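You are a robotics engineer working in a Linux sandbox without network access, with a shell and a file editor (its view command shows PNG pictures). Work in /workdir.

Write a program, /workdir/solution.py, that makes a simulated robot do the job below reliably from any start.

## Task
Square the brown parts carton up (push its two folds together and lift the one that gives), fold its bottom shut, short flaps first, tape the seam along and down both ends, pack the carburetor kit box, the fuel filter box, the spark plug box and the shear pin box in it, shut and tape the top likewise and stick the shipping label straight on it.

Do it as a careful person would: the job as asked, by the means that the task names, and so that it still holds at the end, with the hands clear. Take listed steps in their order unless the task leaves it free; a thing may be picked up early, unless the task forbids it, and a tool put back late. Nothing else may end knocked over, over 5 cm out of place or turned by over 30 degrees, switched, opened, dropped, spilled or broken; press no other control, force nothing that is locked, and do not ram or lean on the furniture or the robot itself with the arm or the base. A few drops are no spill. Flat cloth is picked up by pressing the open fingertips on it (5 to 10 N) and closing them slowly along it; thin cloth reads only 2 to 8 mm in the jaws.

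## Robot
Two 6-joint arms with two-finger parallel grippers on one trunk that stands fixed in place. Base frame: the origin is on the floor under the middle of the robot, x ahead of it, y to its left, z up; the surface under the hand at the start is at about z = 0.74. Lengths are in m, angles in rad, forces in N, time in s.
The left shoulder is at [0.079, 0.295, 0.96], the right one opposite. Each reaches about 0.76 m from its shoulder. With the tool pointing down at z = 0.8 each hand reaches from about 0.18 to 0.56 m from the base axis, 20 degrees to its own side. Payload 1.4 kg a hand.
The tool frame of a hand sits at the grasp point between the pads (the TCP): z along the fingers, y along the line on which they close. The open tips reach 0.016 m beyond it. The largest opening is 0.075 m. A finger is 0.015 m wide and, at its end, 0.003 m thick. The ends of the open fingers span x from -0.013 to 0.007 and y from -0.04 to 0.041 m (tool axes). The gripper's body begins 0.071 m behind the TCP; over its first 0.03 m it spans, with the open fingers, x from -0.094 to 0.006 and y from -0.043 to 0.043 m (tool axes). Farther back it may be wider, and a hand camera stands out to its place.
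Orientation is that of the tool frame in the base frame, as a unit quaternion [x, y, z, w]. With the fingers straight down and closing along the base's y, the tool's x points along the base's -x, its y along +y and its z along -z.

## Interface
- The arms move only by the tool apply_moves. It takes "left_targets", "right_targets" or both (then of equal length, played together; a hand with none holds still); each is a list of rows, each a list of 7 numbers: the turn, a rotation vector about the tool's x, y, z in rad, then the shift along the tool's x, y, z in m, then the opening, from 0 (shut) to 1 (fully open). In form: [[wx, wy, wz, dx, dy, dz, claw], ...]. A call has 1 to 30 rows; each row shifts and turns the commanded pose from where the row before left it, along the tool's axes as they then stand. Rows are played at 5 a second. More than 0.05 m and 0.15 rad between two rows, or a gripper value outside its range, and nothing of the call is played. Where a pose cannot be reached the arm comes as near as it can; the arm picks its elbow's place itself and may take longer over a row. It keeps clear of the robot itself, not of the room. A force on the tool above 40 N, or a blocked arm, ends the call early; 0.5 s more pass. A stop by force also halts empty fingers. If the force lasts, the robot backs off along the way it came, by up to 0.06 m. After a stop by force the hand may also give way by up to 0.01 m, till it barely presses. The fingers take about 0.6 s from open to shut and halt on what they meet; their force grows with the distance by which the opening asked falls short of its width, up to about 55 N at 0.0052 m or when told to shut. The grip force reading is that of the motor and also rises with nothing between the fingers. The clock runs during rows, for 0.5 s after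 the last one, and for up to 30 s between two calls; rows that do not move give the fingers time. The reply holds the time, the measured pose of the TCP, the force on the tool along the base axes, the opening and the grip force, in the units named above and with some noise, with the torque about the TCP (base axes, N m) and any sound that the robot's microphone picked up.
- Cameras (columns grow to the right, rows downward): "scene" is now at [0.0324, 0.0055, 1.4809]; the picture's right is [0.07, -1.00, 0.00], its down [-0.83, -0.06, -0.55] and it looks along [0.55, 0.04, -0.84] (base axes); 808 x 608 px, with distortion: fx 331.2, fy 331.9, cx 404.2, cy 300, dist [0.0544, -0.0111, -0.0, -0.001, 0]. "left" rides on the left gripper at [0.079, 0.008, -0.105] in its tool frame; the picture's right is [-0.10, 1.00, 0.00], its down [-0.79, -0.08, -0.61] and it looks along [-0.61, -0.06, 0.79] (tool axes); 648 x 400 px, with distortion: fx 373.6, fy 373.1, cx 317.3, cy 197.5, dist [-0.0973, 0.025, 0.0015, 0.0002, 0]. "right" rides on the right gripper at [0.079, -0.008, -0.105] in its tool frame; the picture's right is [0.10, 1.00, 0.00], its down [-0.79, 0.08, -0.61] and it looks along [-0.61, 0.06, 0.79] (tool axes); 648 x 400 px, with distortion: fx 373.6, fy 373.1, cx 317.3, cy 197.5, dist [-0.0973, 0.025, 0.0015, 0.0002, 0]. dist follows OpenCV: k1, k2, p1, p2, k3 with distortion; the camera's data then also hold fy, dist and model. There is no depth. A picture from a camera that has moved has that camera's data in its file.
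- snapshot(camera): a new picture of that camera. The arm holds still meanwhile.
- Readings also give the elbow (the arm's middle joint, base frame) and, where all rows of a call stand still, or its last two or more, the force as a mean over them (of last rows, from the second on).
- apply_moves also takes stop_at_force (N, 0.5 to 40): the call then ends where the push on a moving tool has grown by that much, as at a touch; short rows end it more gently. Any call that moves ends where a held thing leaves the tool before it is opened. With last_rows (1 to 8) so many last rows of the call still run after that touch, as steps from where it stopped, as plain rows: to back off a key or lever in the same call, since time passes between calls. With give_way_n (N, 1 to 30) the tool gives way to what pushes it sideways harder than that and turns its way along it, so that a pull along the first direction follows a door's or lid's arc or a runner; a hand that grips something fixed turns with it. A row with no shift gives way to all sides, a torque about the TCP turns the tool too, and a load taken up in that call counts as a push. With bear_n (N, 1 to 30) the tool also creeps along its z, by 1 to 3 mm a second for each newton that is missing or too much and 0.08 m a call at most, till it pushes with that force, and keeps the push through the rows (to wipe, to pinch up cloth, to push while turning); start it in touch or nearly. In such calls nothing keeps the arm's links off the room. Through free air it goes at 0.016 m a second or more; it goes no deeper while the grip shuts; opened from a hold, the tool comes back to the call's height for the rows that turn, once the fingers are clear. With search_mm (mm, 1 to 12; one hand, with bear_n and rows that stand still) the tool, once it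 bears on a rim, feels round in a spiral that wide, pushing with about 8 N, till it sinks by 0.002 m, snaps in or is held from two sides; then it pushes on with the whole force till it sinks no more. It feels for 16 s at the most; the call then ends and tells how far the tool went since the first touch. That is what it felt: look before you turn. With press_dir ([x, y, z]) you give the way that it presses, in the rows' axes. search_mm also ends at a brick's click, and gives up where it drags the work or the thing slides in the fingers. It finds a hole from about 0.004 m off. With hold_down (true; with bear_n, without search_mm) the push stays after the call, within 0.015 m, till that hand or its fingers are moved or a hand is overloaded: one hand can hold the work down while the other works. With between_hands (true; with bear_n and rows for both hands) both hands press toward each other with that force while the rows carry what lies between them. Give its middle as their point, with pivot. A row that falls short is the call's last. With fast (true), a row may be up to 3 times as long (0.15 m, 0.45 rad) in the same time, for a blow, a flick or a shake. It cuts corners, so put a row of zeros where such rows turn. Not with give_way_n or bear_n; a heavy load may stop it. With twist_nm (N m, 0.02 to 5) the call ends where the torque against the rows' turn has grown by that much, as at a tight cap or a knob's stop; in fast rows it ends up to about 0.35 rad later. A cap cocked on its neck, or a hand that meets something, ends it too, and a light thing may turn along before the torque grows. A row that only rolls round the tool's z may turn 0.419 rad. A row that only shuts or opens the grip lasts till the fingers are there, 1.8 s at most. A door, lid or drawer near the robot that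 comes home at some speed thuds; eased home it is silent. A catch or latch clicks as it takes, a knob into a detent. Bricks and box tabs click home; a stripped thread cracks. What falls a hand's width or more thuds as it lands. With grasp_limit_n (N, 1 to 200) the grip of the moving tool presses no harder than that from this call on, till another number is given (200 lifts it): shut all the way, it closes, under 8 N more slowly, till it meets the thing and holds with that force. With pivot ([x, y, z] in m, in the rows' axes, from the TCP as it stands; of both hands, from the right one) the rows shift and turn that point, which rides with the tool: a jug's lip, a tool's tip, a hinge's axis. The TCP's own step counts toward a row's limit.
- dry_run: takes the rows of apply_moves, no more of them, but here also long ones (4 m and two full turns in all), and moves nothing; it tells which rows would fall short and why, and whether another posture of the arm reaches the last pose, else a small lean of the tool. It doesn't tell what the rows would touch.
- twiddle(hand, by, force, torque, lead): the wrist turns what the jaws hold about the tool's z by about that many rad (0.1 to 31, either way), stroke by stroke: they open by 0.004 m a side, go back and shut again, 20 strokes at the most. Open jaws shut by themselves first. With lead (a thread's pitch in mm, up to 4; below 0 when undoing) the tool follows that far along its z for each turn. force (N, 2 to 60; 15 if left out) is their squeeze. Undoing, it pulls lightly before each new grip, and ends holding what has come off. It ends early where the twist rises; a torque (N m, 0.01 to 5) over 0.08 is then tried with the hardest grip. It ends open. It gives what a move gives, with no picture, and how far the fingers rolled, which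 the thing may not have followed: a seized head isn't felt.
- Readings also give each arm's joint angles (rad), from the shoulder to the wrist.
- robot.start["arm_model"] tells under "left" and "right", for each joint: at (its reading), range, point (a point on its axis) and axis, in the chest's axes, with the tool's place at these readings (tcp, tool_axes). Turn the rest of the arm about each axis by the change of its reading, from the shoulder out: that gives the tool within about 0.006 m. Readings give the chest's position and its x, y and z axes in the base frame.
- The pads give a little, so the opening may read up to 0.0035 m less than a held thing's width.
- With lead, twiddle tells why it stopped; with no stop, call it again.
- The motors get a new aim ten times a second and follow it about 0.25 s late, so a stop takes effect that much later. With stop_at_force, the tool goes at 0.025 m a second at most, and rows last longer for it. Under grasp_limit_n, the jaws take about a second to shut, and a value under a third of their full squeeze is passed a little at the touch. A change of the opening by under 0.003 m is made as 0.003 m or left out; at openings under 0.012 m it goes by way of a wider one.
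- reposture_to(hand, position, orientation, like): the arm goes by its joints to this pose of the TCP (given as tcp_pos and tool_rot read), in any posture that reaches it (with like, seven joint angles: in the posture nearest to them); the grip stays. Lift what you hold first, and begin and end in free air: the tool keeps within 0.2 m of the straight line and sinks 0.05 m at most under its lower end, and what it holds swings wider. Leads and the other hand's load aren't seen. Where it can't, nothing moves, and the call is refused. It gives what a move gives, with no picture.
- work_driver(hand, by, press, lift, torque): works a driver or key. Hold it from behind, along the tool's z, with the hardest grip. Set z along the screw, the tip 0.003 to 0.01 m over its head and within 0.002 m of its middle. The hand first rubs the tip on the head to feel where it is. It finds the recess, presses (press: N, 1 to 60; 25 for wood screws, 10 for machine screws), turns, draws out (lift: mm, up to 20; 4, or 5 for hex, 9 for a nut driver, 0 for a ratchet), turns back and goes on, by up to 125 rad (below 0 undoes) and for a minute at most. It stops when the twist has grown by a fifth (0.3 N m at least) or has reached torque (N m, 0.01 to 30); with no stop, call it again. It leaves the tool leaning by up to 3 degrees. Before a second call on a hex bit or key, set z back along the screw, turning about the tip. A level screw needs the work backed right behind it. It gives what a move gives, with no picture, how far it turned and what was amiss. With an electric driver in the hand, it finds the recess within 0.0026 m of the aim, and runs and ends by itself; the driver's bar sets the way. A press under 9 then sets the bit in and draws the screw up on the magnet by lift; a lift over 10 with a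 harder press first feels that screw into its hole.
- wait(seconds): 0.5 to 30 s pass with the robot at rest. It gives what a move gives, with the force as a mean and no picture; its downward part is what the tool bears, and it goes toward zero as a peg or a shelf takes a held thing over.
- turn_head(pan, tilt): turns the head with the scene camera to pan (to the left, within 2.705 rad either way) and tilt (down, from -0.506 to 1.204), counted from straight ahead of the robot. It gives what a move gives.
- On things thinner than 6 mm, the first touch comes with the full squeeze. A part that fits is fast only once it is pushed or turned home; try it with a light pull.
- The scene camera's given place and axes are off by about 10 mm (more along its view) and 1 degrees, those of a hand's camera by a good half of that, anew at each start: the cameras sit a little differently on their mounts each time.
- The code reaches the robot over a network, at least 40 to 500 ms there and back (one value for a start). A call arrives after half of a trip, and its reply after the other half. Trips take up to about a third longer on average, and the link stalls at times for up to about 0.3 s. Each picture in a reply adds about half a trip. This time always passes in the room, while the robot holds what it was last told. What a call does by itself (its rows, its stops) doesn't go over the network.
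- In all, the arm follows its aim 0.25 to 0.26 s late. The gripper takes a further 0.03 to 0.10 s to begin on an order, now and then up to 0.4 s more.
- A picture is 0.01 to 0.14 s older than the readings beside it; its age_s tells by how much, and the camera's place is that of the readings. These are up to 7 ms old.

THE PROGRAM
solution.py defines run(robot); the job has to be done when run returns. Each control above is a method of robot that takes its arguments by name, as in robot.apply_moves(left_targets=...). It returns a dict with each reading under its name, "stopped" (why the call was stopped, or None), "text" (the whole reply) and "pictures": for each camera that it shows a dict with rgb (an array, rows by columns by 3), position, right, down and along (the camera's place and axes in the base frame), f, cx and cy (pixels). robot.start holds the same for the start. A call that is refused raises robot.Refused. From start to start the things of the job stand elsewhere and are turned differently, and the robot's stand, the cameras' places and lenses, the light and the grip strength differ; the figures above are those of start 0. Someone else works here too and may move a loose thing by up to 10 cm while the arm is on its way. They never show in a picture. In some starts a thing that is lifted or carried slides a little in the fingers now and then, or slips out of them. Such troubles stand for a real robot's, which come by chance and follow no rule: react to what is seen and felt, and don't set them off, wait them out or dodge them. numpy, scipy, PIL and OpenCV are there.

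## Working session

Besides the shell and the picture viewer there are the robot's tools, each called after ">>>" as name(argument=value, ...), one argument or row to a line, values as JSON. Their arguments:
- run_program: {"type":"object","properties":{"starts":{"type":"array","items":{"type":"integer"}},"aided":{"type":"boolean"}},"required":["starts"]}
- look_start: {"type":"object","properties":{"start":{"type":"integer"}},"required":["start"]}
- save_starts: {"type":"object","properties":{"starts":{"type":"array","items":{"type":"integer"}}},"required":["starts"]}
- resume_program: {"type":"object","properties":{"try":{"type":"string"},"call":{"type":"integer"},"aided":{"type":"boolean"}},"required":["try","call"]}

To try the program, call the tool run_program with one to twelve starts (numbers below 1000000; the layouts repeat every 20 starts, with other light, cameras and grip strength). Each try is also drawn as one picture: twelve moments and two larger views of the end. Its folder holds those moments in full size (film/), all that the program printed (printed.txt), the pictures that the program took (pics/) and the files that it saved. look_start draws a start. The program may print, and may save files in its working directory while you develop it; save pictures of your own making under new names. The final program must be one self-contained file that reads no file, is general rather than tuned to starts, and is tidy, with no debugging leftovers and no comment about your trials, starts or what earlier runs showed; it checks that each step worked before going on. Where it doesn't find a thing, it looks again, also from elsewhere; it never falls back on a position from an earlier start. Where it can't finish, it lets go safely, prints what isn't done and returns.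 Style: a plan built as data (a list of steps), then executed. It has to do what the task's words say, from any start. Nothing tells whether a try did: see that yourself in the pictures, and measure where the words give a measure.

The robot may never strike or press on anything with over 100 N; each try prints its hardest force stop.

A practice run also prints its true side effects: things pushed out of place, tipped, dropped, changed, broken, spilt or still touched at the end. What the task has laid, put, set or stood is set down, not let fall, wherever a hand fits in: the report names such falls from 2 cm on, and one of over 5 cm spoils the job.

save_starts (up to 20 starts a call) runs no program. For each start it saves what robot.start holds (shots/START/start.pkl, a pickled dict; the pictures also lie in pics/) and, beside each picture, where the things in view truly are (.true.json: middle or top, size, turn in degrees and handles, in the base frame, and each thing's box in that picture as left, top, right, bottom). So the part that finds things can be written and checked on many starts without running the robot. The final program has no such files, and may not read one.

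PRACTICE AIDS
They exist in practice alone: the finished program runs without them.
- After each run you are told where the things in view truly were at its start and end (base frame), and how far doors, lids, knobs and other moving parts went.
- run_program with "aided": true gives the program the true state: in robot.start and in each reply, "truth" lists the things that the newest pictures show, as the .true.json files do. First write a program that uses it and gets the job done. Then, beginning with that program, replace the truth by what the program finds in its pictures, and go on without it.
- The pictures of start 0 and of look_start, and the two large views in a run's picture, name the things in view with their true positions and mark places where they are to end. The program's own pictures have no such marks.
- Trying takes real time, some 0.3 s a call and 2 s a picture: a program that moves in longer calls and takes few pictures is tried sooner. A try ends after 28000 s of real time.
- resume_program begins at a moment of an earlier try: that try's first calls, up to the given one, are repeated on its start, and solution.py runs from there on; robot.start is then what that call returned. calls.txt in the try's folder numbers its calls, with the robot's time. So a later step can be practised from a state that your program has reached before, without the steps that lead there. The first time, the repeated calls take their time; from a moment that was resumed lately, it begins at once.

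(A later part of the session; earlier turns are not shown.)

```bash
cd /workdir; cat src/62_square.py src/64_flaps.py src/90_plan.py
```

```text
# ---------------------------------------------------------------------------------------------
# Squaring the carton
# ---------------------------------------------------------------------------------------------

NAIL = vec(0, WIDEST / 2, .016)      # the inner face of one open fingertip


def pin_and_nail(flat):
    return (Goal(flat.point(.02, -.05, .012), tool(flat.bearing / 2 - 88, 40, -85), 0),
            Goal(flat.point(-.155, -.075, 0), tool(flat.bearing + 15, 28, -76), 1, at=NAIL))


def raising_ease(job, flat):
    """How easy it is to raise and take the flap of the flat carton, if it lies like this."""
    (left, right), (pin, nail), blocks = job.body.arms, pin_and_nail(flat), job.blocks(job.flat)
    hold = flap_hold(flat.point(-.053, .03, .009), spin(Z, flat.bearing), 44, grip=.85)
    return min(left.comfort(replace(pin, push=-18 * Z), blocks),
               *(right.comfort(goal, blocks) for goal in (nail, replace(nail, push=-5 * Z), nail.shifted(Z * .05),
                                                          hold, hold.shifted(-hold.turn[:, 2] * .055))))


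def drag_flat(job, spot):
    """Press a fingertip of each hand on the flat carton and slide it to a spot."""
    body, flat, blocks = job.body, job.flat, job.blocks(job.flat)
    count = 2 + int((size(spot.place - flat.place) + abs(spot.bearing - flat.bearing) / 500) / .03)
    poses = [FlatCarton(flat.place + (spot.place - flat.place) * share, flat.bearing + (spot.bearing - flat.bearing) * share)
             for share in np.linspace(0, 1, count)]

    def track(arm, ahead, aside, bearing, roll):
        points = np.array([pose.point(ahead, arm.side * aside, .012) for pose in poses])
        pull = 2.8 * unit(points[-1] - points[0] + 1e-6)
        return [Goal(point, tool(-arm.side * bearing, 45, -arm.side * roll), 0, pull - 8 * Z) for point in points]

    def easiest(arm, ahead):
        tracks = [track(arm, ahead, aside, bearing, roll) for aside in (.08, .12) for bearing in (30, 55, 80) for roll in (0, 85)]
        return max(((min(arm.comfort(goal, blocks) for goal in (goals[0], goals[-1])), goals) for goals in tracks),
                   key=lambda pair: pair[0])

    both = max(([easiest(arm, ahead) for arm in body.arms] for ahead in (0, .04, .09, -.04)),
               key=lambda pairs: min(.3, pairs[0][0], pairs[1][0]))
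    tracks = {arm: goals for arm, (_, goals) in zip(body.arms, both)}
    note('drag', spot.place, float(spot.bearing), both[0][0], both[1][0])  #DEV
    for arm, goals in tracks.items():
        job.travel(arm, goals[0].shifted(Z * .04, push=NOTHING))
    job.confirm(flat)
    body.move({arm: [replace(goals[0], push=push) for push in (NOTHING, -8 * Z)] for arm, goals in tracks.items()}, step=.01)
    lag = dict.fromkeys(tracks, NOTHING)
    for k in [*range(1, count), -1]:
        body.move({arm: [goals[k].shifted(lag[arm])] for arm, goals in tracks.items()}, step=.01)
        for arm, goals in tracks.items():
            lag[arm] = (lag[arm] + .6 * at_height(goals[k].place - arm.point(), 0)).clip(-.02, .02)
    body.move({arm: [arm.here(), arm.here().shifted(Z * .05)] for arm in tracks}, step=.015)
    flat.place, flat.bearing = spot.place, spot.bearing
    job.park()


def place_flat(job):
    """Slide the flat carton to where both hands can work on it."""
    flat, blocks = job.flat, job.blocks(job.flat)

    def merit(spot):
        room = min(spot.block().floor_gap(block) for block in blocks)
        if room < .005:
            return room - 1
        way = size(spot.place - flat.place) + abs(spot.bearing - flat.bearing) / 500
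        return min(raising_ease(job, spot), 10 * room + .1, .35) - .6 * way

    for _ in range(4):
        job.find(flat)
        note('ease', raising_ease(job, flat))  #DEV
        if raising_ease(job, flat) > .13:
            return
        drag_flat(job, max((FlatCarton(vec(x, y, TABLE), bearing) for x in np.arange(.38, .49, .015)
                            for y in np.arange(-.14, .09, .025) for bearing in range(-20, 21, 8)), key=merit))
    raise Trouble('the flat carton cannot be brought within reach')


def raise_flap(job):
    """The left hand pins the flat carton, and a right fingertip bends its upper bottom flap up."""
    body, flat = job.body, job.flat
    left, right = body.arms
    place_flat(job)
    ahead, (pin, nail) = level(flat.bearing), pin_and_nail(flat)
    job.travel(left, pin.shifted(Z * .04))
    job.travel(right, nail.shifted(Z * .04))
    job.confirm(flat)
    body.move({left: [pin, replace(pin, push=-18 * Z)], right: [nail, replace(nail, push=-5 * Z)]}, step=.01)
    pin, floor = left.here(), right.point(NAIL)[2] - TABLE
    note('floor', floor, pin.place[2] - TABLE)  #DEV
    nail = replace(nail, place=flat.point(-.135, -.075, floor))
    body.move({left: [replace(pin, push=-18 * Z), replace(pin, push=-18 * Z - 4 * ahead)],
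               right: [replace(nail, push=-3 * Z), replace(nail, push=6 * ahead - 3 * Z)]}, step=.006)
    edge = (right.point(NAIL) - nail.place) @ ahead
    note('edge', edge + .007)  #DEV
    crease, force, last = nail.place + ahead * (edge + Carton.FLAP), 7, None

    def ray(angle):
        return Z * sin(angle) - ahead * cos(angle)

    for _ in range(14):
        reached = atan((right.point(NAIL) - crease)[2], (crease - right.point(NAIL)) @ ahead)
        note('flap', reached, size(right.point(NAIL) - crease), force)  #DEV
        if reached > 70:
            break
        if last is not None and reached - last < 5:
            force = min(force + 1, 14)
        last, target = reached, min(reached + 12, 74)
        push = force * ray((reached + target) / 2 + 90) - 4 * ray((reached + target) / 2)
        body.move({left: [replace(pin, push=at_height(-.6 * push, -18))],
                   right: [replace(nail, place=crease + Carton.FLAP * ray(target), push=push)]}, step=.01)
    body.move({left: [replace(pin, push=-10 * Z), pin.shifted(Z * .02)],
               right: [replace(nail, place=flat.point(back, -.075, up)) for back, up in ((-.11, .06), (-.15, .05))]},
              step=.015)
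    body.go(left, pin.shifted(vec(0, .15, .13)))
    body.go(right, replace(nail, place=flat.point(-.16, -.10, .13)))
    job.park()
    body.look()


def flap_hold(corner, wall, angle, **more):
    """The right hand on the raised flap, given the left end of its crease and its wall's axes."""
    inward = wall @ vec(cos(angle), 0, -sin(angle))
    return Goal(corner - wall[:, 1] * .095 - inward * .043, frame(inward, -wall[:, 1]), **more)


def pinch_flap(job):
    body, flat = job.body, job.flat
    right = body.right
    hold = flap_hold(flat.point(-.053, .03, .009), spin(Z, flat.bearing), 44, grip=.85)
    job.travel(right, hold.shifted(-hold.turn[:, 2] * .055))
    body.look(right)  #DEV
    body.go(right, hold, step=.01)
    body.set_grip(right, 0, grasp_limit_n=200)
    body.look(right)  #DEV
    if not .0012 < right.opening < .009:
        raise Trouble('the flap is not between the fingers')
    right.put_back = partial(lay_flat, body, hold)


def lay_flat(body, hold):
    right = body.right
    if right.opening > .001:
        body.go(right, hold.shifted(Z * .08, grip=0), replace(hold, grip=0), step=.015)
    body.release(right, hold.grip)
    body.go(right, right.here().shifted(-right.turn()[:, 2] * .055), step=.015)


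def unfolding(share):
    """The held wall's corner and axes, and the axes of the wall beside it, part way through."""
    def part(first, last):
        return first + (last - first) * share

    beside = spin(Z, part(5, 50)) @ spin(Y, part(8, 34)) @ spin(X, -part(12, 16))
    corner = vec(part(.33, .45), part(-.06, -.01), part(.96, 1.09) + .4 * share * (1 - share))
    return corner, beside @ spin(X, 176 * share), beside


def unfold(job):
    """Lift the carton by the flap and roll it against the left hand, so that its folds close in."""
    body = job.body
    left, right = body.arms

    def hands(share, lead):
        corner, wall, beside = unfolding(share)
        post = Goal(corner + beside @ vec(.035, .105, .005 - lead), tool(-62 - 6 * share, 46 + 20 * share, -45), 0)
        return post, flap_hold(corner, wall, 36, grip=0)

    post, hold = hands(0, -.05)
    body.go(right, right.here().shifted(Z * .08), hold)
    body.travel(left, post.shifted(vec(0, .08, .03)), job.blocks())
    body.go(left, post)
    for shares in ((0, .1, .2, .3), (.4, .5, .6), (.7, .8, .9, 1)):
        posts, holds = zip(*[hands(share, .015 * share) for share in shares])
        body.move({left: posts, right: holds}, step=.02)
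        body.look()  #DEV
    post, hold = hands(1, .04)
    body.go(left, post, step=.01)
    body.wait(4)
    body.look()  #DEV
    corner, _, beside = unfolding(1)
    body.go(left, *[replace(post, place=corner + beside @ spin(X, angle) @ vec(.035, .105, .005)) for angle in (20, 40)],
            Goal(vec(.38, .2, 1.15), tool(-50, 70, -45)), step=.02)
    job.park(left)
    body.look()  #DEV


def stand_up(job):
    """Stand the squared carton bottom up, bend the held flap straight again and let go."""
    body = job.body
    right = body.right
    carton = Carton(*job.work_pose, np.zeros(4))
    wall = np.c_[-Z, carton.along, -carton.across]
    corner = carton.point(Carton.LENGTH / 2, -Carton.WIDTH / 2, -Carton.BOARD)
    start, lying, _ = unfolding(1)
    body.go(right, *[flap_hold(start + (corner + Z * .035 - start) * share, blend(lying, wall, share), 36)
                     for share in (.25, .5, .75, 1)])
    body.look()  #DEV
    body.go(right, flap_hold(corner - Z * .005, wall, 35), step=.01)
    right.put_back = None
    corner = corner - Z * .005 + right.point() - flap_hold(corner - Z * .005, wall, 35).place
    body.go(right, *[flap_hold(corner, wall, angle, push=-5 * Z) for angle in (35, 25, 15, 5)], step=.01)
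    body.look()  #DEV
    here = right.here()
    body.go(right, here)
    body.set_grip(right, .8)
    body.go(right, here.shifted(Z * .03), here.shifted(vec(-.01, -.03, .06)), step=.015)
    job.carton = carton
    job.park()
    job.see_carton()


# ---------------------------------------------------------------------------------------------
# Folding the flaps
# ---------------------------------------------------------------------------------------------

@dataclass
class Fold:
    """A fingertip that turns a flap about its crease."""
    arm: Arm
    crease: np.ndarray
    inward: np.ndarray
    turns: dict             # the hand's bearing, tilt and roll at some angles of the flap
    grip: float
    radius: float = .055
    force: float = 4
    outward: float = 0
    at: np.ndarray = field(default_factory=TIP.copy)

    def ray(self, angle):
        return Z * cos(angle) + self.inward * sin(angle)

    def felt(self):
        """The fingertip's angle about the crease, and its distance from it."""
        offset = self.arm.point(self.at) - self.crease
        return nearest(atan(offset @ self.inward, offset[2]), 60), math.hypot(offset @ self.inward, offset[2])

    def goal(self, angle, push=NOTHING):
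        return Goal(self.crease + self.radius * self.ray(angle), tool_along(angle, self.turns), self.grip, push, self.at)

    def beside(self, inward, up, angle):
        return Goal(self.crease + self.inward * inward + Z * up, tool_along(angle, self.turns), self.grip, at=self.at)


def turn_flaps(body, folds, goal, steady=None, wiggle=NOTHING, enough=180, lead=14, most=10, tries=16):
    """Turn flaps in step, each with no more force than it needs, and tell if they got there.

    With one flap alone, the other hand stays at the goal `steady` and takes up the level force.
    Beyond the angle `enough`, a flap that meets something counts as there.
    """
    before, trim = None, NOTHING
    for _ in range(tries):
        angles, radii = np.array([fold.felt() for fold in folds]).T
        note('felt', angles, radii, [(fold.force, round(fold.outward * 10)) for fold in folds], trim)  #DEV
        if angles.min() > goal - 3:
            return True
        targets = np.minimum(angles + lead, min(angles.min() + 2 * lead, goal + 2))
        stuck = np.zeros(len(folds), bool) if before is None else (
            (angles - before[0] < .3 * (before[1] - before[0])) & (before[1] - before[0] > 5))
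        if stuck.any() and angles.min() > enough:
            return True
        sways = (1, -.7, 0) if stuck.any() and angles.max() > 50 else (0,)
        goals = {}
        for k, fold in enumerate(folds):
            fold.force = min(most, fold.force + stuck[k])
            fold.outward = float(np.clip(fold.outward + 100 * (fold.radius - radii[k]), -2.5, 2.5))
            between = (angles[k] + targets[k]) / 2
            push = fold.force * fold.ray(between + 90) + fold.outward * fold.ray(between)
            goals[fold.arm] = [fold.goal(targets[k], push + wiggle * sway * fold.arm.side) for sway in sways]
        if steady:
            other = body.other(fold.arm)
            trim = (trim + 120 * at_height(steady.place - other.point(steady.at), 0)).clip(-4, 4)
            goals[other] = [replace(steady, push=steady.push + trim - at_height(push, 0))]
        before = angles, targets
        body.move(goals, step=.012)
    return False


def fold_short_flaps(job):
    """Bend both short flaps well past shut, so that they spring back to level."""
    body, carton = job.body, job.see_carton()
    bearing = carton.bearing
    near = Fold(body.left, carton.point(-.109, 0, -.008), carton.along,
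                {-45: (bearing, 42, 0), 0: (bearing, 24, 0), 25: (bearing, 25, 0), 60: (bearing, 35, 0),
                 100: (bearing, 42, 0), 145: (bearing, 30, 0)}, 1)
    far = Fold(body.right, carton.point(.109, 0, -.008), -carton.along,
               {-45: (bearing + 110, 52, 30), 0: (bearing + 122, 52, 30), 45: (bearing + 122, 48, 35),
                90: (bearing + 142, 41, 24), 145: (bearing + 130, 28, 6)}, 0)
    folds = near, far
    edges = [(fold, Carton.FLAP * sin(angle), Carton.FLAP * cos(angle) - .02, angle)
             for fold, angle in zip(folds, np.minimum(carton.flaps, 0))]
    for fold, inward, _, _ in edges:
        job.travel(fold.arm, fold.beside(inward - .04, .11, -45))
    body.move({fold.arm: [fold.beside(inward - .035, up, angle)] for fold, inward, up, angle in edges})
    body.look()  #DEV
    body.move({fold.arm: [replace(fold.beside(inward - .005, up, angle), push=2 * fold.inward)]
               for fold, inward, up, angle in edges}, step=.012)
    turn_flaps(body, folds, 45)
    body.look()  #DEV
    for fold in folds:
        fold.force = 5
    turn_flaps(body, folds, 130, wiggle=carton.across * 3, enough=118)
    body.wait(5)
    body.look()  #DEV
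    body.move({fold.arm: [fold.beside(.045, .01, 90), fold.beside(.035, .05, 60), fold.beside(.015, .11, 60)]
               for fold in folds}, step=.02)
    job.park()
    job.see_carton([90, 90, *carton.flaps[2:]])


def fold_long_flaps(job):
    """Press the long flaps shut, one after the other, until they are creased."""
    body, carton = job.body, job.see_carton()
    left = Fold(body.left, carton.point(-.02, .079, -.004), -carton.across,
                {0: (-94, 52, -7), 90: (-94, 44, -42)}, 0, .058, 6, 1)
    right = Fold(body.right, carton.point(-.02, -.079, -.004), carton.across,
                 {0: (carton.bearing + 90, 45, 90)}, 1, .053, 5, -1, NAIL)
    splay = min(carton.flaps[3], 0)
    job.travel(left.arm, left.beside(-.035, .12, 0))
    job.travel(right.arm, right.beside(.07 * sin(splay) - .035, .12, 0))
    backstop = left.beside(0, .032, 0)
    body.move({left.arm: [backstop.shifted(carton.across * .025)], right.arm: [right.beside(.05 * sin(splay) - .03, .047, 0)]})
    body.move({left.arm: [backstop], right.arm: [right.goal(splay)]}, step=.012)
    turn_flaps(body, [right], 87, backstop)
    body.look()  #DEV
    pin = right.goal(90, -8 * Z)
    body.move({left.arm: [backstop.shifted(carton.across * .012), left.goal(-12), left.goal(0)], right.arm: [pin]}, step=.012)
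    turn_flaps(body, [left], 87, pin)
    body.move({left.arm: [left.goal(90, -8 * Z)], right.arm: [right.goal(90, -8 * Z)]}, step=.012)
    body.wait(10)
    body.look()  #DEV
    body.move({fold.arm: [fold.goal(60), fold.goal(30), fold.beside(.01, .11, 30)] for fold in (left, right)}, step=.02)
    job.park()
    if job.see_carton([90, 90, 53, 53]).flaps[2:].min() < 30:
        raise Trouble('a long flap is not creased')


# ---------------------------------------------------------------------------------------------
# The plan
# ---------------------------------------------------------------------------------------------

@dataclass
class Step:
    """After trouble in a step, the job is taken up again `back` steps earlier."""
    what: str
    do: callable
    arguments: tuple = ()
    back: int = 0


def shutting(end):
    return [Step(f'fold the short {end} flaps', fold_short_flaps), Step(f'fold the long {end} flaps', fold_long_flaps)]


def taping(end):
    return [Step(f'take the tape gun for the {end}', take_gun), Step(f'tape the {end}', tape, back=1),
            Step(f'lay the gun down and check the {end} tape', put_gun, back=2)]


PLAN = [
    Step('look round', survey),
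    Step('move the boxes out of the way', clear_work_area),
    Step('raise a flap of the flat carton', raise_flap),
    Step('take the carton by that flap', pinch_flap, back=1),
    Step('square the carton', unfold, back=2),
    Step('stand it bottom up', stand_up, back=3),
    *shutting('bottom'),
    Step('turn the tape gun round', turn_gun),
    *taping('bottom'),
    Step('bring the carton to the middle', shift_carton, (TURNING_PLACE, 0)),
    Step('tip it on its end', quarter_turn),
    Step('tip it upright', quarter_turn),
    Step('bring it back for packing', shift_carton),
    Step('spread the short top flaps', spread_short_flaps),
    *[Step(f'pack the {box.name}', pack, (number,)) for number, box in enumerate(boxes())],
    *shutting('top'),
    *taping('top'),
    Step('put the tape gun back', return_gun),
    Step('turn the carton for the label', shift_carton, (LABELLING_PLACE, LABELLING_BEARING)),
    Step('take the label', take_label),
    Step('lay the label on the carton', lay_label, back=1),
    Step('press the label on', press_label),
]
ATTEMPTS = 3


def withdraw(job, arm):
    """Stop pushing and lift a hand off the work."""
    if arm.load is not None and arm.opening < .01:
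        arm.load = arm.put_back = None
    here = arm.here()
    rises = [rise for rise in (.03, .08) if here.place[2] + rise < 1.02]
    job.body.go(arm, here, *[arm.ease(here.shifted(Z * rise), .1) for rise in rises], step=.02)


def set_aside(job, arm):
    if arm.put_back:
        arm.put_back()
    job.park(arm)


def let_go(job):
    """Set down what the hands hold and take them out of the way; the empty hand goes first."""
    for action in (withdraw, set_aside):
        for arm in sorted(job.body.arms, key=lambda arm: bool(arm.put_back)):
            try:
                action(job, arm)
            except Trouble as trouble:
                print(f'While letting go: {trouble}.')


def carry_out(job, number, troubles):
    """Do a step; returns the number of the next one, or None if the job cannot go on."""
    step = PLAN[number]
    try:
        step.do(job, *step.arguments)
        return number + 1
    except Trouble as trouble:
        print(f'Trying to {step.what}: {trouble}.')
        DEV.trouble(trouble)  #DEV
    let_go(job)
    troubles[number] += 1
    if troubles[number] < ATTEMPTS:
        return number - step.back
    print('Not done:', '; '.join(step.what for step in PLAN[number:]) + '.')
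    return None


def run(robot):
    job, troubles, number = Job(Body(robot)), Counter(), 0
    while number is not None and number < len(PLAN):
        number = carry_out(job, number, troubles)
    if number is not None:
        print('The carton is packed, taped and labelled.')
```

```bash
cd /workdir; for s in 0 10; do echo == $s; dev/lg 075_start$s 0 400 170 | head -90; done
```

```text
== 0
### 075_start0
== 0 look round (call 0, t 0)
#1 L 258,500,1028 e-1,0,-1 o75 | C[432,-46,746]y-75t0 lw2
#2 R 259,-500,1029 e0,0,-1 o75 | C[413,27,742]y-75t0 lw0
#4 look scene
#6 look scene
#8 look scene
#10 look scene
#11 L 242,263,919 e2,2,-1 o75 | lw2
#13 look left
#14 L 476,281,972 e-3,1,1 o75
#16 look left
#17 L 412,119,938 e2,-1,-1 o75 | C[432,-46,746]y-75t0
#19 look left
#20 L 381,359,939 e1,0,0 o75 | C[413,27,742]y-75t0
#22 look left
#23 L 371,172,921 e1,1,2 o75 | C[432,-46,746]y-75t0
#25 look left
#26 L 280,-100,911 e0,0,1 o75
#28 look left
#29 L 419,39,952 e-2,-1,2 o75
#31 look left
#32 L 491,8,1032 e1,-2,-7 o75
#34 look left
#35 L 261,498,1029 e1,-1,0 o75 | C[413,27,742]y-75t0 lw0
#36 R 241,-262,919 e1,-2,-1 o75 | C[432,-46,746]y-75t0 lw2
#38 look right
#39 R 476,-281,972 e-4,0,1 o75
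#41 look right
#42 R 411,-118,937 e1,2,-2 o75
#44 look right
#45 R 381,-360,941 e1,0,1 o75
#47 look right
#48 R 371,-170,921 e1,0,1 o75
#50 look right
#51 R 278,100,911 e-1,-1,1 o75
#53 look right
#54 R 417,-39,951 e-3,1,1 o75
#56 look right
#57 R 492,-9,1031 e2,1,-8 o75
#59 look right
#60 R 261,-499,1029 e1,1,-1 o75
#61 look scene >find tape gun ([280,-379,769] -5.9 82 100) >find flat carton ([426,-51,740] 15.1 95 100) >find shipping label ([605,-266,815] 14.3 94 100) >find carbureto
#62 look scene
== 1 move the boxes out of the way (call 63, t 112)
#64 look scene >find carburetor kit box ([296,256,740] 60.2 95 100) >move carburetor kit box 250m 0 0 [510,330,740] -30
#65 L 292,243,834 e3,0,3 o75
#67 look left >box [1,3,0] 25m ([-4,-5] -1)
#68 L 299,257,814 e2,-2,3 o75
#69 L 300,257,793 e2,-2,2 o75 >miss [-2,2,-2]
#70 L 298,258,781 e2,-3,2 o75 >miss [-1,2,-1]
#71 L 299,259,770 e3,-2,1 o75 >miss [-1,0,0]
#72 L 298,259,762 e3,-2,2 o75 >miss [0,0,0]
#73 L 297,259,756 e2,-2,2 o75 >miss [0,0,0]
#74 L 296,260,754 e1,-2,0 o53
#75 L 292,260,801 e-4,0,-5 o53
#76 look left >held [-2,13,0] -22m 0 0 91 ([-7,0,-3] tilt 1 z 804m )
#77 L 509,328,807 e-1,-2,1 o53 | C[413,27,742]y-75t0
#78 L 511,329,786 e1,-1,4 o53 >miss [-1,1,-5]
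#79 L 511,329,770 e2,-2,5 o53 >miss [-1,1,-2]
#80 L 510,329,762 e2,-2,5 o53 >miss [0,1,-2]
#81 L 511,329,753 e1,-3,4 o53 >miss [-1,1,0]
#82 L 510,329,754 e1,-2,4 o75
#83 L 507,329,826 e-3,-1,-9 o75
#84 L 260,500,1030 e0,0,0 o75 | lw0
#85 look scene >find carburetor kit box ([508,321,740] 149.5 95 100)
#86 look scene >find fuel filter box ([406,199,740] -6.3 87 100) >move fuel filter box 250m 0 0 [330,270,740] 0
#87 L 389,199,843 e-2,-1,3 o75 | C[432,-46,746]y-75t0 lw2
#89 look left >box [2,2,0] -3.0 ([-6,-5] 0)
#90 L 404,199,822 e-3,-2,3 o75
#91 L 409,198,805 e1,-3,6 o75 >miss [-1,4,-6]
#92 L 409,200,791 e2,-3,5 o75 >miss [-1,1,-3]
#93 L 408,201,780 e2,-2,5 o75 >miss [-1,0,-2]
#94 L 408,201,770 e2,-2,5 o75 >miss [-1,0,0]
#95 L 408,202,764 e1,-2,5 o75 >miss [0,-1,0]
#96 L 407,203,763 e0,-1,3 o41
#97 L 402,203,806 e-5,2,-8 o41
#98 look left >held [-7,8,0] 7.1 0 0 91 ([-6,6,1] tilt 2 z 805m )
#99 L 328,269,813 e-1,-1,-1 o41
#100 L 331,269,792 e1,-1,3 o41 >miss [-1,1,-3]
#101 L 330,269,777 e1,-2,3 o41 >miss [0,1,-1]
#102 L 330,269,769 e1,-2,3 o41 >miss [0,1,-1]
#103 L 330,269,764 e1,-2,5 o41 >miss [0,1,-3]
#104 L 331,270,763 e1,-2,4 o75
#105 L 325,270,841 e-4,0,-3 o75
#106 L 259,500,1026 e-1,1,-4 o75 | C[413,27,742]y-75t0 lw0
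#107 look scene >find fuel filter box ([331,266,740] 2.2 88 100)
#108 look scene >find spark plug box ([563,136,740] 87.4 91 100) >move spark plug box 164m 25m 0 [480,480,740] -30
#109 L 560,121,830 e-3,0,5 o75 | C[432,-46,746]y-75t0 lw2
#111 look left >box [4,-1,0] -413m ([-6,-9] 0)
== 10
### 075_start10
== 0 look round (call 0, t 0)
#1 L 259,500,1029 e-1,0,-1 o75 | C[288,-158,746]y-78t0 lw2
#2 R 260,-499,1030 e1,0,1 o75 | lw0
#4 look scene
#6 look scene
#8 look scene
#10 look scene
#11 L 242,262,919 e2,2,-1 o75 | lw2
#13 look left
#14 L 477,280,972 e-3,0,2 o75 | lw0
#16 look left
#17 L 411,120,938 e1,-1,-1 o75
#19 look left | C[272,-85,742]y-78t0 lw2
#20 L 382,361,939 e2,1,-1 o75 | C[288,-158,746]y-78t0 lw0
#22 look left
#23 L 369,169,919 e0,0,-1 o75
#25 look left
#26 L 279,-99,910 e-1,1,0 o75
#28 look left
#29 L 419,39,951 e-1,-1,2 o75
#31 look left
#32 L 490,9,1034 e-1,-1,-5 o75
#34 look left
#35 L 262,498,1030 e2,-2,0 o75
#36 R 240,-264,919 e1,-3,-2 o75
#38 look right
#39 R 478,-280,971 e-1,0,1 o75
#41 look right
#42 R 413,-118,939 e2,1,-1 o75
#44 look right
#45 R 381,-360,940 e1,-1,0 o75
#47 look right
#48 R 370,-172,922 e0,-2,1 o75
#50 look right
#51 R 281,101,911 e1,0,0 o75
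#53 look right
#54 R 417,-38,952 e-3,1,2 o75
#56 look right
#57 R 491,-7,1033 e1,3,-6 o75
#59 look right
#60 R 260,-499,1028 e0,1,-2 o75
#61 look scene >find tape gun ([234,-419,769] -5.6 87 98) >find flat carton ([280,-155,740] 12.6 98 85) >find shipping label ([556,-382,815] 9.9 97 100) >find carburetor 
#62 look scene
== 1 move the boxes out of the way (call 63, t 112)
#64 look scene >find shear pin box ([268,267,740] 98.9 92 100) >move shear pin box 250m 0 0 [300,420,740] -30
#65 L 267,279,828 e1,-2,0 o75
#67 look left | lw2 >box [0,2,0] -396m ([-5,4] -1)
#68 L 268,267,808 e0,-2,1 o75
#69 L 268,268,788 e0,-1,1 o75 >miss [0,1,-1]
#70 L 269,267,778 e1,-2,2 o75 >miss [-1,2,-2]
#71 L 269,268,766 e1,-2,2 o75 >miss [-1,1,0]
#72 L 268,268,758 e1,-2,2 o75 >miss [0,0,0]
#73 L 269,269,752 e1,-2,2 o75 >miss [-1,0,0]
#74 L 267,270,750 e0,0,0 o45
#75 L 263,270,797 e-5,1,-5 o45
#76 look left >held [-2,17,-1] 2.4 0 0 88 ([-4,3,-4] tilt 1 z 801m )
#77 L 300,419,800 e0,-1,-2 o45
#78 L 303,421,778 e2,0,1 o45 >miss [-3,-1,-1]
#79 L 300,419,764 e2,-1,1 o45 >miss [0,1,0]
#80 L 299,420,756 e0,0,1 o45 >miss [1,0,0]
#81 L 300,420,750 e1,0,2 o45 >miss [0,0,-1]
#82 L 300,420,750 e1,0,1 o74
#83 L 296,418,827 e-4,-2,-5 o74
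#84 L 260,499,1025 e0,0,-5 o74
#85 look scene >find shear pin box ([301,414,740] 150.9 98 100)
#86 look scene >find spark plug box ([295,144,740] 99.3 95 100) >move spark plug box 250m 0 0 [540,300,740] -30
#87 L 293,156,826 e1,-3,3 o74
#89 look left >box [-1,0,0] -421m ([-6,2] 0)
#90 L 293,143,805 e-1,-1,2 o74
#91 L 296,140,787 e1,-4,4 o74 >miss [-1,4,-4]
#92 L 294,142,773 e1,-4,3 o74 >miss [0,2,-1]
#93 L 294,143,762 e1,-4,2 o74 >miss [0,1,0]
#94 L 293,144,754 e1,-5,2 o74 >miss [1,1,0]
#95 L 294,144,748 e1,-5,2 o74 >miss [0,1,0]
#96 L 295,146,747 e1,-2,1 o50
#97 L 293,146,794 e-1,1,-4 o21 stopped in row 6 (left hand): the held thing left the tool; the commanded pose is now the
print: Trying to move the boxes out of the way: a move ended early (stopped in row 6 (left hand): the held thing left the tool;
TROUBLE 1 Trouble('a move ended early (stopped in row 6 (left hand): the held thing left the tool; the commanded pose is now the measured one)')
@ play:595 < move:612 < go:615 < grip_box:1913 < move_box:1969
#98 look scene
#99 R 259,-498,1025 e0,0,-1 o75
#100 L 292,148,869 e-1,2,-5 o0
#101 L 260,501,1024 e0,1,-6 o75 | lw0
== 1 move the boxes out of the way (call 102, t 170)
#103 look scene >find spark plug box ([292,148,740] 99.8 96 100) >move spark plug box 250m 0 0 [540,300,740] -30
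#104 L 290,159,825 e1,-3,2 o75 | lw2
#106 look left >box [-1,0,0] -426m ([-6,3] 0)
#107 L 289,147,803 e-1,-1,0 o75
#108 L 293,144,785 e3,-4,2 o75 >miss [-3,4,-2]
```

```bash
cd /workdir; for s in 0 10 12 14; do echo == $s; grep -n "^2 \|^3 " runs/075_start$s/marks.txt | head -3; done; cat runs/075_start0/marks.txt; cat dev/lg; cat dev/harness.py | head -150
```

```text
== 0
== 10
== 12
== 14
ck01_63.pkl 112.1 0.255 0.4963 1.0453 0.2559 -0.4967 1.045
ck01_131.pkl 209.8 0.2508 0.5014 1.0469 0.2547 -0.4956 1.0435
ck02_154.pkl 243.4 0.2514 0.5019 1.0486 0.2543 -0.4954 1.0428
ck03_168.pkl 279.4 0.2539 0.501 1.0485 0.2532 -0.4937 1.045
ck02_178.pkl 297.0 0.2543 0.5002 1.0479 0.2539 -0.4939 1.0433
ck03_192.pkl 333.1 0.255 0.5012 1.0486 0.2527 -0.4926 1.0452
ck02_202.pkl 350.7 0.2556 0.5003 1.0482 0.2536 -0.4952 1.042
ck03_216.pkl 386.8 0.2549 0.5017 1.0491 0.2523 -0.4927 1.0458
#!/usr/bin/env python3
"""lg RUN[_startS] [from-step] [to-step] [width] : compact log; state only when it changes"""
import sys,glob,re
run=sys.argv[1]; a=int(sys.argv[2]) if len(sys.argv)>2 else 0; b=int(sys.argv[3]) if len(sys.argv)>3 else 99; W=int(sys.argv[4]) if len(sys.argv)>4 else 170
for d in sorted(glob.glob(f'/workdir/runs/{run}' if '_' in run else f'/workdir/runs/{run}_*'),key=lambda s:int(s.rsplit('start')[1])):
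    print('###',d.split('/')[-1]); k=0; last={}; out=[]
    for l in open(d+'/log.txt'):
        l=l.rstrip()
        if l.startswith('== '): k=int(l.split()[1])
        st=''
        if '|' in l and not l.startswith('    '):
            l,_,c=l.rpartition('|'); cur={re.match(r'[A-Za-z]+',t).group():t for t in c.split()}
            if 'C' in cur and len(cur)>=len(last)-2-9*(k<5 or len(cur)>3): st=' '.join([t for n,t in cur.items() if last.get(n)!=t]+[n+'0' for n in last if n not in cur]); last=cur
        if not(a<=k<=b) and not l.startswith(('END','FAIL','  @','TROUBLE')): continue
        l=' '.join(l.split(' ')) if l.startswith('    ') else ' '.join(l.split())
        m=re.search(r'L \S+ \S+ o\d+ (?=R)',l)
        if m:
            if m.group()==globals().get('pl'): l=l.replace(pl,'')
            pl=m.group()
        if l.startswith('    ') and out: out[-1]+=' >'+l.strip(); continue
        if re.match(r'#\d+ (wait|turn_head)$',l) and not st: continue
        out.append(l+(' | '+st if st else ''))
    print('\n'.join(x[:W] for x in out))
"""dev runner: logs every call, saves views with truth, checkpoints before each step"""
import sys,os,pickle,time,traceback,glob,shutil
import numpy as np, cv2
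np.set_printoptions(precision=3,suppress=True,linewidth=200)
sys.path.insert(0,'/workdir/build')
import core as C
I=lambda v:','.join(str(int(round(x))) for x in v)
class S: n=0; truth={}; fresh={}; f=None; job=None; step=''; raw=[]; t=0
def log(*a): print(*a,file=S.f,flush=True)
def fmt(x):
    if isinstance(x,(tuple,list)): return '('+' '.join(map(fmt,x))+')'
    if isinstance(x,np.ndarray): return '['+(I(x.ravel()*1e3) if abs(x).max()<1.3 else ','.join(f'{v:.1f}' for v in x.ravel()))+']'
    if isinstance(x,float): return f'{x*1e3:.0f}m' if abs(x)<1 else f'{x:.1f}'
    return str(x)
def note(*a): log('    '+' '.join(map(fmt,a)))
def cstr(T):
    out=[]
    for n,t in T.items():
        if n=='carton':
            c=np.array(t['centre'])
            if 'carton back wall' in T: c=(c+T['carton back wall']['centre'])/2
            out.append(f"C[{I(c*1e3)}]y{t['yaw']:.0f}t{t['tilt']}")
        elif 'now' in t and abs(t['now'])>1.5 and 'back wall' not in n and 'right wall' not in n: out.append(f"{''.join(w[0] for w in n.split()[1:])}{t['now']:.0f}")
    return ' '.join(sorted(out))
def take(r):
    if r.get('truth') is not None:
        S.fresh={t['name'].replace('brown parts ',''):t for t in r['truth']}; S.truth.update(S.fresh)
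    S.t=r.get('t',S.t)
def true_carton(c,T=None):
    T=T or S.truth; f=np.array(T['carton']['centre']); m=(f+T['carton back wall']['centre'])/2
    c.place=C.at_height(m,.74)
    if c.quarters!=1: c.bearing=float(C.nearest(T['carton']['yaw'],-25,180))
    c.shear=T['carton left wall']['now']-90
    names=['right bottom','left bottom','front bottom','back bottom'] if c.quarters==0 else ['left top','right top','front top','back top']
    c.flaps=np.array([T[f'carton {n} flap']['now'] for n in names],float)
    return c
S.true_carton=true_carton
def carton_error(c):
    try: t=true_carton(C.replace(c)); return 'err',(c.place-t.place)[:2],round(c.bearing-t.bearing),'true',I(t.flaps)
    except Exception: return '?'
S.carton_error=carton_error
def gun_pose(arm,hold):
    t=S.fresh.get('red tape gun')
    if not t: return None
    h=np.array(t['handles'][0]); d=np.array(t['centre'])-h; G=arm.turn()@hold.turn.T
    w=C.unit(G[:,2]-C.unit(d)*(G[:,2]@C.unit(d))); Gt=C.frame(w,d)@C.frame(C.Z,C.vec(.0937,.0177,0)).T
    return h+Gt@C.Gun.ROLLER,G
def gun_error(arm,hold):
    p=gun_pose(arm,hold); return p and (p[0]-arm.point(hold.own(C.Gun.ROLLER)))@p[1]
def true_roller(run):
    p=gun_pose(run.body.right,C.TAPING_GRIP); c=true_carton(C.replace(run.carton))
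    return p and (p[0]-c.point(0,0,0))@C.spin(C.Z,c.bearing)
S.gun_error,S.true_roller=gun_error,true_roller
def box_error(b):
    t=S.truth[b.name]; return (b.place-t['centre'])[:2],round(C.nearest(b.bearing-t['yaw'],0,180))
def box_in_hand(a,b):
    t=S.truth[b.name]; return (np.array(t['centre'])-a.point())@a.turn(),'tilt',t.get('tilt'),'z',t['centre'][2],'' if b.name in S.fresh else 'stale'
def packed(job):
    c=true_carton(C.replace(job.carton)); out=[]
    for b in job.boxes:
        t=S.truth[b.name]
        if b.packed: out.append(f"{b.name[:2]} {I((np.array(t['centre'])-c.place)@C.spin(C.Z,c.bearing)*1e3-C.Z*(7.4+500*b.measures[2]))} y{C.nearest(t['yaw']-c.bearing,0,180):.0f} t{t.get('tilt')}"+('' if b.name in S.fresh else '?'))
    return '; '.join(out)
S.box_error,S.box_in_hand,S.packed=box_error,box_in_hand,packed
def label(job):
    t=S.truth['shipping label']; c=true_carton(C.replace(job.carton))
    return 'true',(np.array(t['centre'])-c.point(0,0,0))@C.spin(C.Z,c.bearing),round(C.nearest(t['yaw']+90-c.bearing,0,180)),t.get('tilt'),'' if 'shipping label' in S.fresh else 'stale'
S.label=label
def auto(robot):
    """the checkpoint that a resumed run starts from"""
    r=robot.start; start=os.getcwd().rsplit('_',1)[1]; best=None
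    if 't' in r and r['t']<.01: return None
    for f in glob.glob(f'/workdir/runs/*_{start}/marks.txt'):
        for l in open(f):
            ck,*v=l.split(); v=np.array(v,float); d=abs(v[0]-r['t'])*.002+np.abs(v[1:]-np.r_[r['left_tcp_pos'],r['right_tcp_pos']]).sum()
            if best is None or d<=best[0]: best=d,os.path.dirname(f)+'/'+ck
    return best[1]
def patch():
    call,look=C.Body.call,C.Body.look
    def mycall(s,name,**kw):
        S.n+=1; r=call(s,name,**kw); take(r)
        if name=='snapshot': return r
        arms=[a for a in s.arms if a.name+'_targets' in kw]
        std=('t:','left_','right_','chest','head pan','left joints allow','right joints allow','stops so far','stopped in')
        extra=' / '.join(l for l in r['text'].split('\n') if not l.startswith(std))
        log(f'#{S.n}',*([name] if not arms else []),*[f"{a.name[0].upper()} {I(a.point()*1e3)} e{I((np.array(r[a.name+'_tcp_pos'])-a.aim[0])*1e3)} o{a.opening*1e3:.0f}" for a in arms],(r['stopped'] or '')[:90],extra[:160],'|',cstr(S.fresh))
        return r
    def mylook(s,arm=None,*a,**k):
        v=look(s,arm,*a,**k); name=arm.name if arm else 'scene'; log(f'#{S.n} look {name} |',cstr(S.fresh))
        v.n=S.n; d=dict(v.__dict__); d['rgb']=cv2.imencode('.png',v.rgb)[1]
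        pickle.dump(dict(view=d,truth=dict(S.fresh),all=dict(S.truth),step=S.step,errors=s.errors),open(f'v{S.n:03d}_{name}.pkl','wb'))
        return v
    C.Body.call,C.Body.look,C.note=mycall,mylook,note; C.DEV=S
def load_view(f):
    d=pickle.load(open(f,'rb')); v=C.View.__new__(C.View); v.__dict__.update(d['view']); v.rgb=cv2.imdecode(v.rgb,1); v.truth=d['truth']; v.all=d['all']; v.step=d['step']; v.errors=d['errors']; return v
def trouble(e):
    log('TROUBLE',S.k,repr(e)[:230]); log('  @',' < '.join(f'{f.name}:{f.lineno}' for f in traceback.extract_tb(e.__traceback__)[::-1][:5]))
    try: S.job.body.look()
    except Exception: pass
    if S.strict: raise RuntimeError('stop at trouble')
S.trouble=trouble
def run(robot,resume=None,stop=None,plan=None,after=None,strict=False,first=None):
    """resume: checkpoint file; stop: index of the first step that is not run"""
    C.print=lambda *a:log('  print:',' '.join(a)[:120])
    S.f=open('log.txt','a'); patch(); take(robot.start); k=0; S.strict=strict
    if plan: C.PLAN=plan
    shutil.copy('/workdir/build/core.py','core_used.py')
    resume=resume or auto(robot)
    if resume:
        job,k,S.n,T=pickle.load(open(resume,'rb')); S.truth={**T,**S.truth}; job.body.robot=robot
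        for n,x in vars(C.Job(job.body)).items(): vars(job).setdefault(n,x)
        old=[a.point() for a in job.body.arms]
        if 'left_tcp_pos' in robot.start:
            for a in job.body.arms: a.read(robot.start)
        log('resumed',resume,S.n,[I((a.point()-p)*1e3) for a,p in zip(job.body.arms,old)],'|',cstr(S.fresh))
    else: job=C.Job(C.Body(robot))
    if first is not None: k=first
    S.job=job; t0=time.time(); end='done'; troubles=C.Counter(); fresh=True
    while True:
        if not fresh: r=job.body.call('wait',seconds=.5); print(f'ck{k:02d}_{S.n}.pkl',r['t'],*r['left_tcp_pos'],*r['right_tcp_pos'],file=open('marks.txt','a'))
        fresh=False; job.view=None; job.body.robot=None; pickle.dump((job,k,S.n,S.truth),open(f'ck{k:02d}_{S.n}.pkl','wb')); job.body.robot=robot
        if k==len(C.PLAN) or (stop is not None and k>=stop): break
        S.k=k; S.step=C.PLAN[k].what; log(f'== {k} {S.step} (call {S.n}, t {S.t:.0f})')
        try: k=C.carry_out(job,k,troubles)
        except Exception as e:
            end=f'FAIL {k} {e!r}'; log(end); log('  @',' < '.join(f'{f.name}:{f.lineno}' for f in traceback.extract_tb(e.__traceback__)[::-1][:5])); break
        if k is None: end=f'FAIL {S.k}'; break
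    try:
        if after and end=='done': after(job)
    except Exception as e: end=f'FAIL after: {e!r}'; log(end); log('  @',' < '.join(f'{f.name}:{f.lineno}' for f in traceback.extract_tb(e.__traceback__)[::-1][:5]))
    try: job.body.look(); job.body.call('turn_head',pan=2.6,tilt=-.5)
    except Exception: pass
    log('END',end,f't {S.t:.0f} real {time.time()-t0:.0f}')
```

```bash
cd /workdir; for s in 0 10 12 14; do dev/lg 075_start$s 2 2 200 | awk '/== 2/{n++} n<=1' | grep -v "^@\|look scene$" | head -24; done
```

```text
### 075_start0
TROUBLE 1 Trouble('a move ended early (stopped in row 6 (left hand): the held thing left the tool; the commanded pose is now the measured one)')
== 2 raise a flap of the flat carton (call 154, t 243)
#155 look scene >find flat carton ([423,-52,740] 17.2 95 100) >ease 199m
#156 L 459,-92,795 e2,2,2 o0 | C[430,-46,746]y-73t0 lw2
#157 R 330,-156,801 e1,3,3 o75
#158 look scene >confirm flat carton ([0,-3,0] -182m 97 67)
#159 L 454,-91,748 e40,-51,78 o0 R 326,-158,756 e13,10,10 o75 | C[430,-48,747]y-73t2 >floor -1m 8m
#160 L 453,-92,749 e60,-47,75 o0 R 324,-162,752 e-52,-24,-28 o75 >edge -19m >flap -1.4 75m 7
#161 L 452,-92,749 e54,-50,77 o0 R 377,-132,813 e-1,2,-4 o75 >flap 78.7 52m 7
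#162 L 451,-87,754 e-2,4,-12 o0 R 333,-156,805 e-1,3,-2 o75 | C[428,-46,746]y-72t0
#163 L 455,60,870 e1,1,-8 o0
#164 R 330,-184,884 e-1,2,-3 o75
#165 L 264,500,1030 e4,0,1 o75
#166 R 256,-499,1026 e-3,2,-4 o75 | C[406,26,742]y-72t0 lw0
TROUBLE 3 Trouble('the flap is not between the fingers')
### 075_start10
TROUBLE 1 Trouble('a move ended early (stopped in row 6 (left hand): the held thing left the tool; the commanded pose is now the measured one)')
== 2 raise a flap of the flat carton (call 147, t 236)
#148 look scene >find flat carton ([280,-155,740] 12.7 98 85) >ease -279m >drag [425,-65,740] 4.0 456m 293m
#149 L 356,-58,799 e6,-1,7 o1
#150 R 388,-209,794 e2,4,2 o0
#151 look scene >confirm flat carton ([1,1,0] -380m 100 79)
#152 L 351,-54,750 e18,-23,35 o0 R 383,-212,749 e4,15,20 o0
#153 L 372,-41,748 e0,-24,34 o0 R 403,-200,749 e-9,13,17 o0
#154 L 397,-33,748 e1,-24,34 o0 R 426,-193,749 e-6,12,19 o0
#155 L 421,-23,748 e2,-23,34 o0 R 445,-183,749 e-5,10,20 o0
#156 L 442,-10,747 e2,-22,34 o0 R 465,-171,748 e-2,10,21 o0
#157 L 463,0,746 e1,-21,34 o0 R 483,-161,748 e-1,10,23 o0
#158 L 487,11,746 e2,-19,35 o0 R 503,-150,749 e1,9,25 o0
#159 L 510,22,746 e3,-19,36 o0 R 520,-141,749 e1,8,27 o0
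#160 R 520,-141,748 e1,7,27 o0
#161 L 507,21,786 e-3,-1,-9 o1 R 517,-137,791 e-4,3,-7 o0
#162 L 264,501,1029 e4,1,-1 o75
#163 R 261,-499,1027 e1,1,-2 o74
#164 look scene >find flat carton ([428,-74,740] 4.8 96 100) >ease 320m
#165 L 455,-119,797 e3,3,5 o0
#166 R 313,-153,801 e0,5,4 o74
#167 look scene >confirm flat carton ([0,-2,0] -518m 95 64)
#168 L 452,-118,748 e37,-47,82 o0 R 307,-156,757 e7,10,9 o74 >floor 0m 8m
### 075_start12
== 2 raise a flap of the flat carton (call 108, t 176)
#109 look scene >find flat carton ([429,-56,740] 8.3 94 100) >ease 326m
#110 L 454,-100,794 e-2,3,1 o0 | C[432,-56,746]y-82t0 lw2
#111 R 319,-145,798 e-1,3,0 o75
#112 look scene >confirm flat carton ([-1,-3,0] -524m 97 63)
#113 L 453,-100,747 e35,-50,78 o0 R 317,-149,755 e11,6,7 o75 | C[432,-56,747]y-82t2 >floor -2m 7m
#114 L 452,-101,747 e55,-48,76 o0 R 315,-150,751 e-52,-18,-23 o75 >edge -19m >flap -741m 75m 7
#115 L 451,-100,747 e50,-50,78 o0 R 363,-123,807 e0,2,-3 o75 >flap 68.6 53m 7
#116 L 451,-101,747 e58,-47,75 o0 R 413,-125,860 e-2,-1,-5 o75 >flap 107.8 104m 7
#117 L 449,-98,756 e-3,2,-10 o0 R 324,-146,805 e-1,2,-1 o75 | C[432,-56,746]y-82t0
#118 L 454,50,872 e1,-1,-5 o0
#119 R 314,-174,883 e-4,0,-3 o75
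#120 L 265,502,1032 e5,2,2 o75
#121 R 258,-499,1029 e-2,1,-2 o75 | C[421,19,742]y-82t0 lw0
TROUBLE 3 Trouble('the flap is not between the fingers')
### 075_start14
== 2 raise a flap of the flat carton (call 108, t 201)
#109 look scene >find flat carton ([243,-56,740] 4.1 98 67) >ease -279m >drag [410,10,740] -4.0 279m 269m
#110 L 330,32,795 e2,2,2 o8 | C[252,-56,746]y-87t0 lw2
#111 R 341,-130,795 e2,-1,3 o0
#112 look scene >confirm flat carton ([1,-1,0] -131m 100 55)
#113 L 325,34,749 e25,-23,31 o0 R 342,-129,755 e36,18,28 o0 | C[252,-56,746]y-86t0
#114 L 351,44,748 e7,-21,26 o0 R 370,-124,754 e19,11,18 o0 | C[261,-32,746]y-98t0
#115 L 382,49,748 e10,-19,26 o0 R 370,-124,742 e4,3,8 o0 | C[276,-4,746]y-111t0
#116 L 398,54,747 e5,-20,26 o0 R 367,-125,740 e-22,-7,9 o0 | C[288,6,746]y-115t0
#117 L 400,48,751 e-23,-30,29 o0 R 365,-124,744 e-63,-24,15 o0 stopped in row 2 (right hand): the force on the tool passed its limit at 42 N (the reading | C[290,16,746]y-119t0
print: Trying to raise a flap of the flat carton: a move ended early (stopped in row 2 (right hand): the force on the tool pass
TROUBLE 2 Trouble('a move ended early (stopped in row 2 (right hand): the force on the tool passed its limit at 42 N (the readings are from after the stop); the commanded pose is now the measured one)
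#119 L 395,55,819 e-3,2,-7 o0
#120 R 373,-123,816 e0,-1,-7 o0
#121 L 258,494,1035 e-2,-6,5 o75
#122 R 257,-499,1022 e-4,2,-9 o75 | C[326,82,742]y-119t0 lw0
```

```bash
cd /workdir; for r in 075_start14 075_start7 075_start10 075_start12 064_start8 063_start8; do echo $r; dev/lg $r 2 2 220 | grep -E ">floor|>edge|>flap" | head -9 | sed 's/stopped in.*|/STOP/' ; done
```

```text
075_start14
#172 L 424,-8,749 e33,-44,70 o0 R 279,-10,760 e9,9,13 o75 | C[416,40,746]y-100t1 >floor 2m 9m
#173 L 422,-10,748 e58,-53,69 o0 R 305,-18,760 e-15,6,-5 o75 | C[418,40,747]y-100t2 >edge 15m >flap -469m 75m 7
#174 L 422,-11,748 e53,-54,72 o0 R 306,-20,769 e-32,-6,-32 o75 | C[417,40,747]y-100t2 bbf-8 >flap 7.1 74m 7
#175 L 421,-10,747 e54,-53,70 o0 R 308,-22,776 e-35,-6,-36 o75 | C[416,40,747]y-99t2 bbf-13 >flap 12.7 73m 7
#176 L 423,-11,748 e57,-54,70 o0 R 310,-24,781 e-38,-6,-39 o75 | C[416,40,748]y-98t2 bbf-16 >flap 16.7 72m 7
#177 L 423,-11,747 e59,-53,68 o0 R 312,-26,787 e-42,-7,-40 o75 | C[416,40,747]y-98t2 bbf-22 >flap 22.5 72m 8
#178 L 423,-11,747 e60,-52,67 o0 R 316,-26,795 e-43,-6,-39 o75 | bbf-28 >flap 29.1 72m 8
#179 L 423,-10,747 e61,-52,66 o0 R 320,-28,802 e-45,-5,-38 o75 | C[417,40,747]y-98t2 bbf-35 >flap 36.0 73m 8
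#180 L 423,-11,747 e63,-52,66 o0 R 337,-30,813 e-36,-4,-33 o75 | bbf-51 >flap 51.9 66m 8
075_start7
#147 L 435,-169,752 e28,-49,89 o0 R 282,-171,748 e2,1,-1 o75 | C[428,-124,747]y-103t2 >floor -8m 12m
#148 L 433,-169,752 e44,-48,82 o0 R 312,-173,748 e-22,-4,-14 o75 >edge 9m >flap -1.1 75m 7
#149 L 434,-169,752 e39,-49,84 o0 R 313,-177,762 e-36,-13,-29 o75 | bbf-4 >flap 9.8 75m 7
#150 L 434,-171,754 e43,-50,84 o0 R 315,-183,772 e-41,-16,-36 o75 | C[428,-124,748]y-101t2 bbf-9 >flap 17.9 75m 7
#151 L 435,-171,754 e45,-50,83 o0 R 317,-184,780 e-45,-16,-40 o75 | C[428,-125,748]y-101t1 bbf-15 >flap 24.3 76m 7
#152 L 437,-170,752 e47,-50,83 o0 R 320,-187,786 e-48,-17,-41 o75 | C[429,-125,748]y-100t2 bbf-20 >flap 29.6 76m 7
#153 L 438,-172,753 e50,-50,83 o0 R 323,-189,791 e-49,-18,-42 o75 | C[430,-126,748]y-99t2 bbf-24 >flap 34.6 76m 7
#154 L 440,-171,753 e52,-49,81 o0 R 329,-191,798 e-52,-18,-46 o75 | C[431,-126,747]y-99t2 bbf-32 >flap 41.2 76m 8
#155 L 439,-172,754 e53,-49,81 o0 R 347,-190,810 e-42,-15,-39 o75 | bbf-50 >flap 58.2 71m 8
075_start10
#168 L 452,-118,748 e37,-47,82 o0 R 307,-156,757 e7,10,9 o74 >floor 0m 8m
#169 L 452,-119,749 e54,-45,79 o0 R 307,-160,753 e-52,-13,-23 o75 >edge -21m >flap -619m 75m 7
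#170 L 451,-119,748 e49,-47,81 o0 R 354,-133,811 e1,5,1 o74 >flap 66.8 57m 7
#171 L 451,-118,748 e57,-44,78 o0 R 403,-137,863 e-4,2,-3 o74 >flap 106.2 105m 7
#193 L 454,-117,749 e38,-45,82 o0 R 306,-156,757 e7,11,9 o75 >floor 0m 9m
#194 L 454,-117,748 e54,-45,78 o0 R 339,-148,766 e-24,-3,-11 o75 >edge 15m >flap 5.9 76m 7
#195 L 453,-117,748 e51,-46,80 o0 R 393,-130,824 e-4,5,-2 o75 >flap 75.4 67m 7
#217 L 453,-118,748 e36,-48,82 o0 R 308,-154,757 e8,12,9 o75 >floor 0m 8m
#218 L 451,-120,748 e53,-47,79 o0 R 339,-148,765 e-25,-3,-13 o75 >edge 13m >flap 5.0 76m 7
075_start12
#113 L 453,-100,747 e35,-50,78 o0 R 317,-149,755 e11,6,7 o75 | C[432,-56,747]y-82t2 >floor -2m 7m
#114 L 452,-101,747 e55,-48,76 o0 R 315,-150,751 e-52,-18,-23 o75 >edge -19m >flap -741m 75m 7
#115 L 451,-100,747 e50,-50,78 o0 R 363,-123,807 e0,2,-3 o75 >flap 68.6 53m 7
#116 L 451,-101,747 e58,-47,75 o0 R 413,-125,860 e-2,-1,-5 o75 >flap 107.8 104m 7
#138 L 453,-100,748 e34,-51,79 o0 R 315,-149,755 e10,7,7 o74 | C[432,-56,747]y-82t2 >floor -2m 8m
#139 L 450,-102,747 e54,-49,76 o0 R 315,-150,751 e-52,-19,-23 o75 >edge -19m >flap -714m 75m 7
#140 L 450,-102,747 e49,-51,78 o0 R 361,-123,808 e-1,2,-2 o75 >flap 68.0 54m 7
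#141 L 450,-102,748 e57,-48,75 o0 R 412,-123,861 e-3,0,-3 o75 >flap 107.3 105m 7
#163 L 451,-102,746 e34,-53,79 o0 R 316,-148,754 e11,8,7 o74 | C[432,-56,747]y-82t2 >floor -2m 6m
064_start8
063_start8
```

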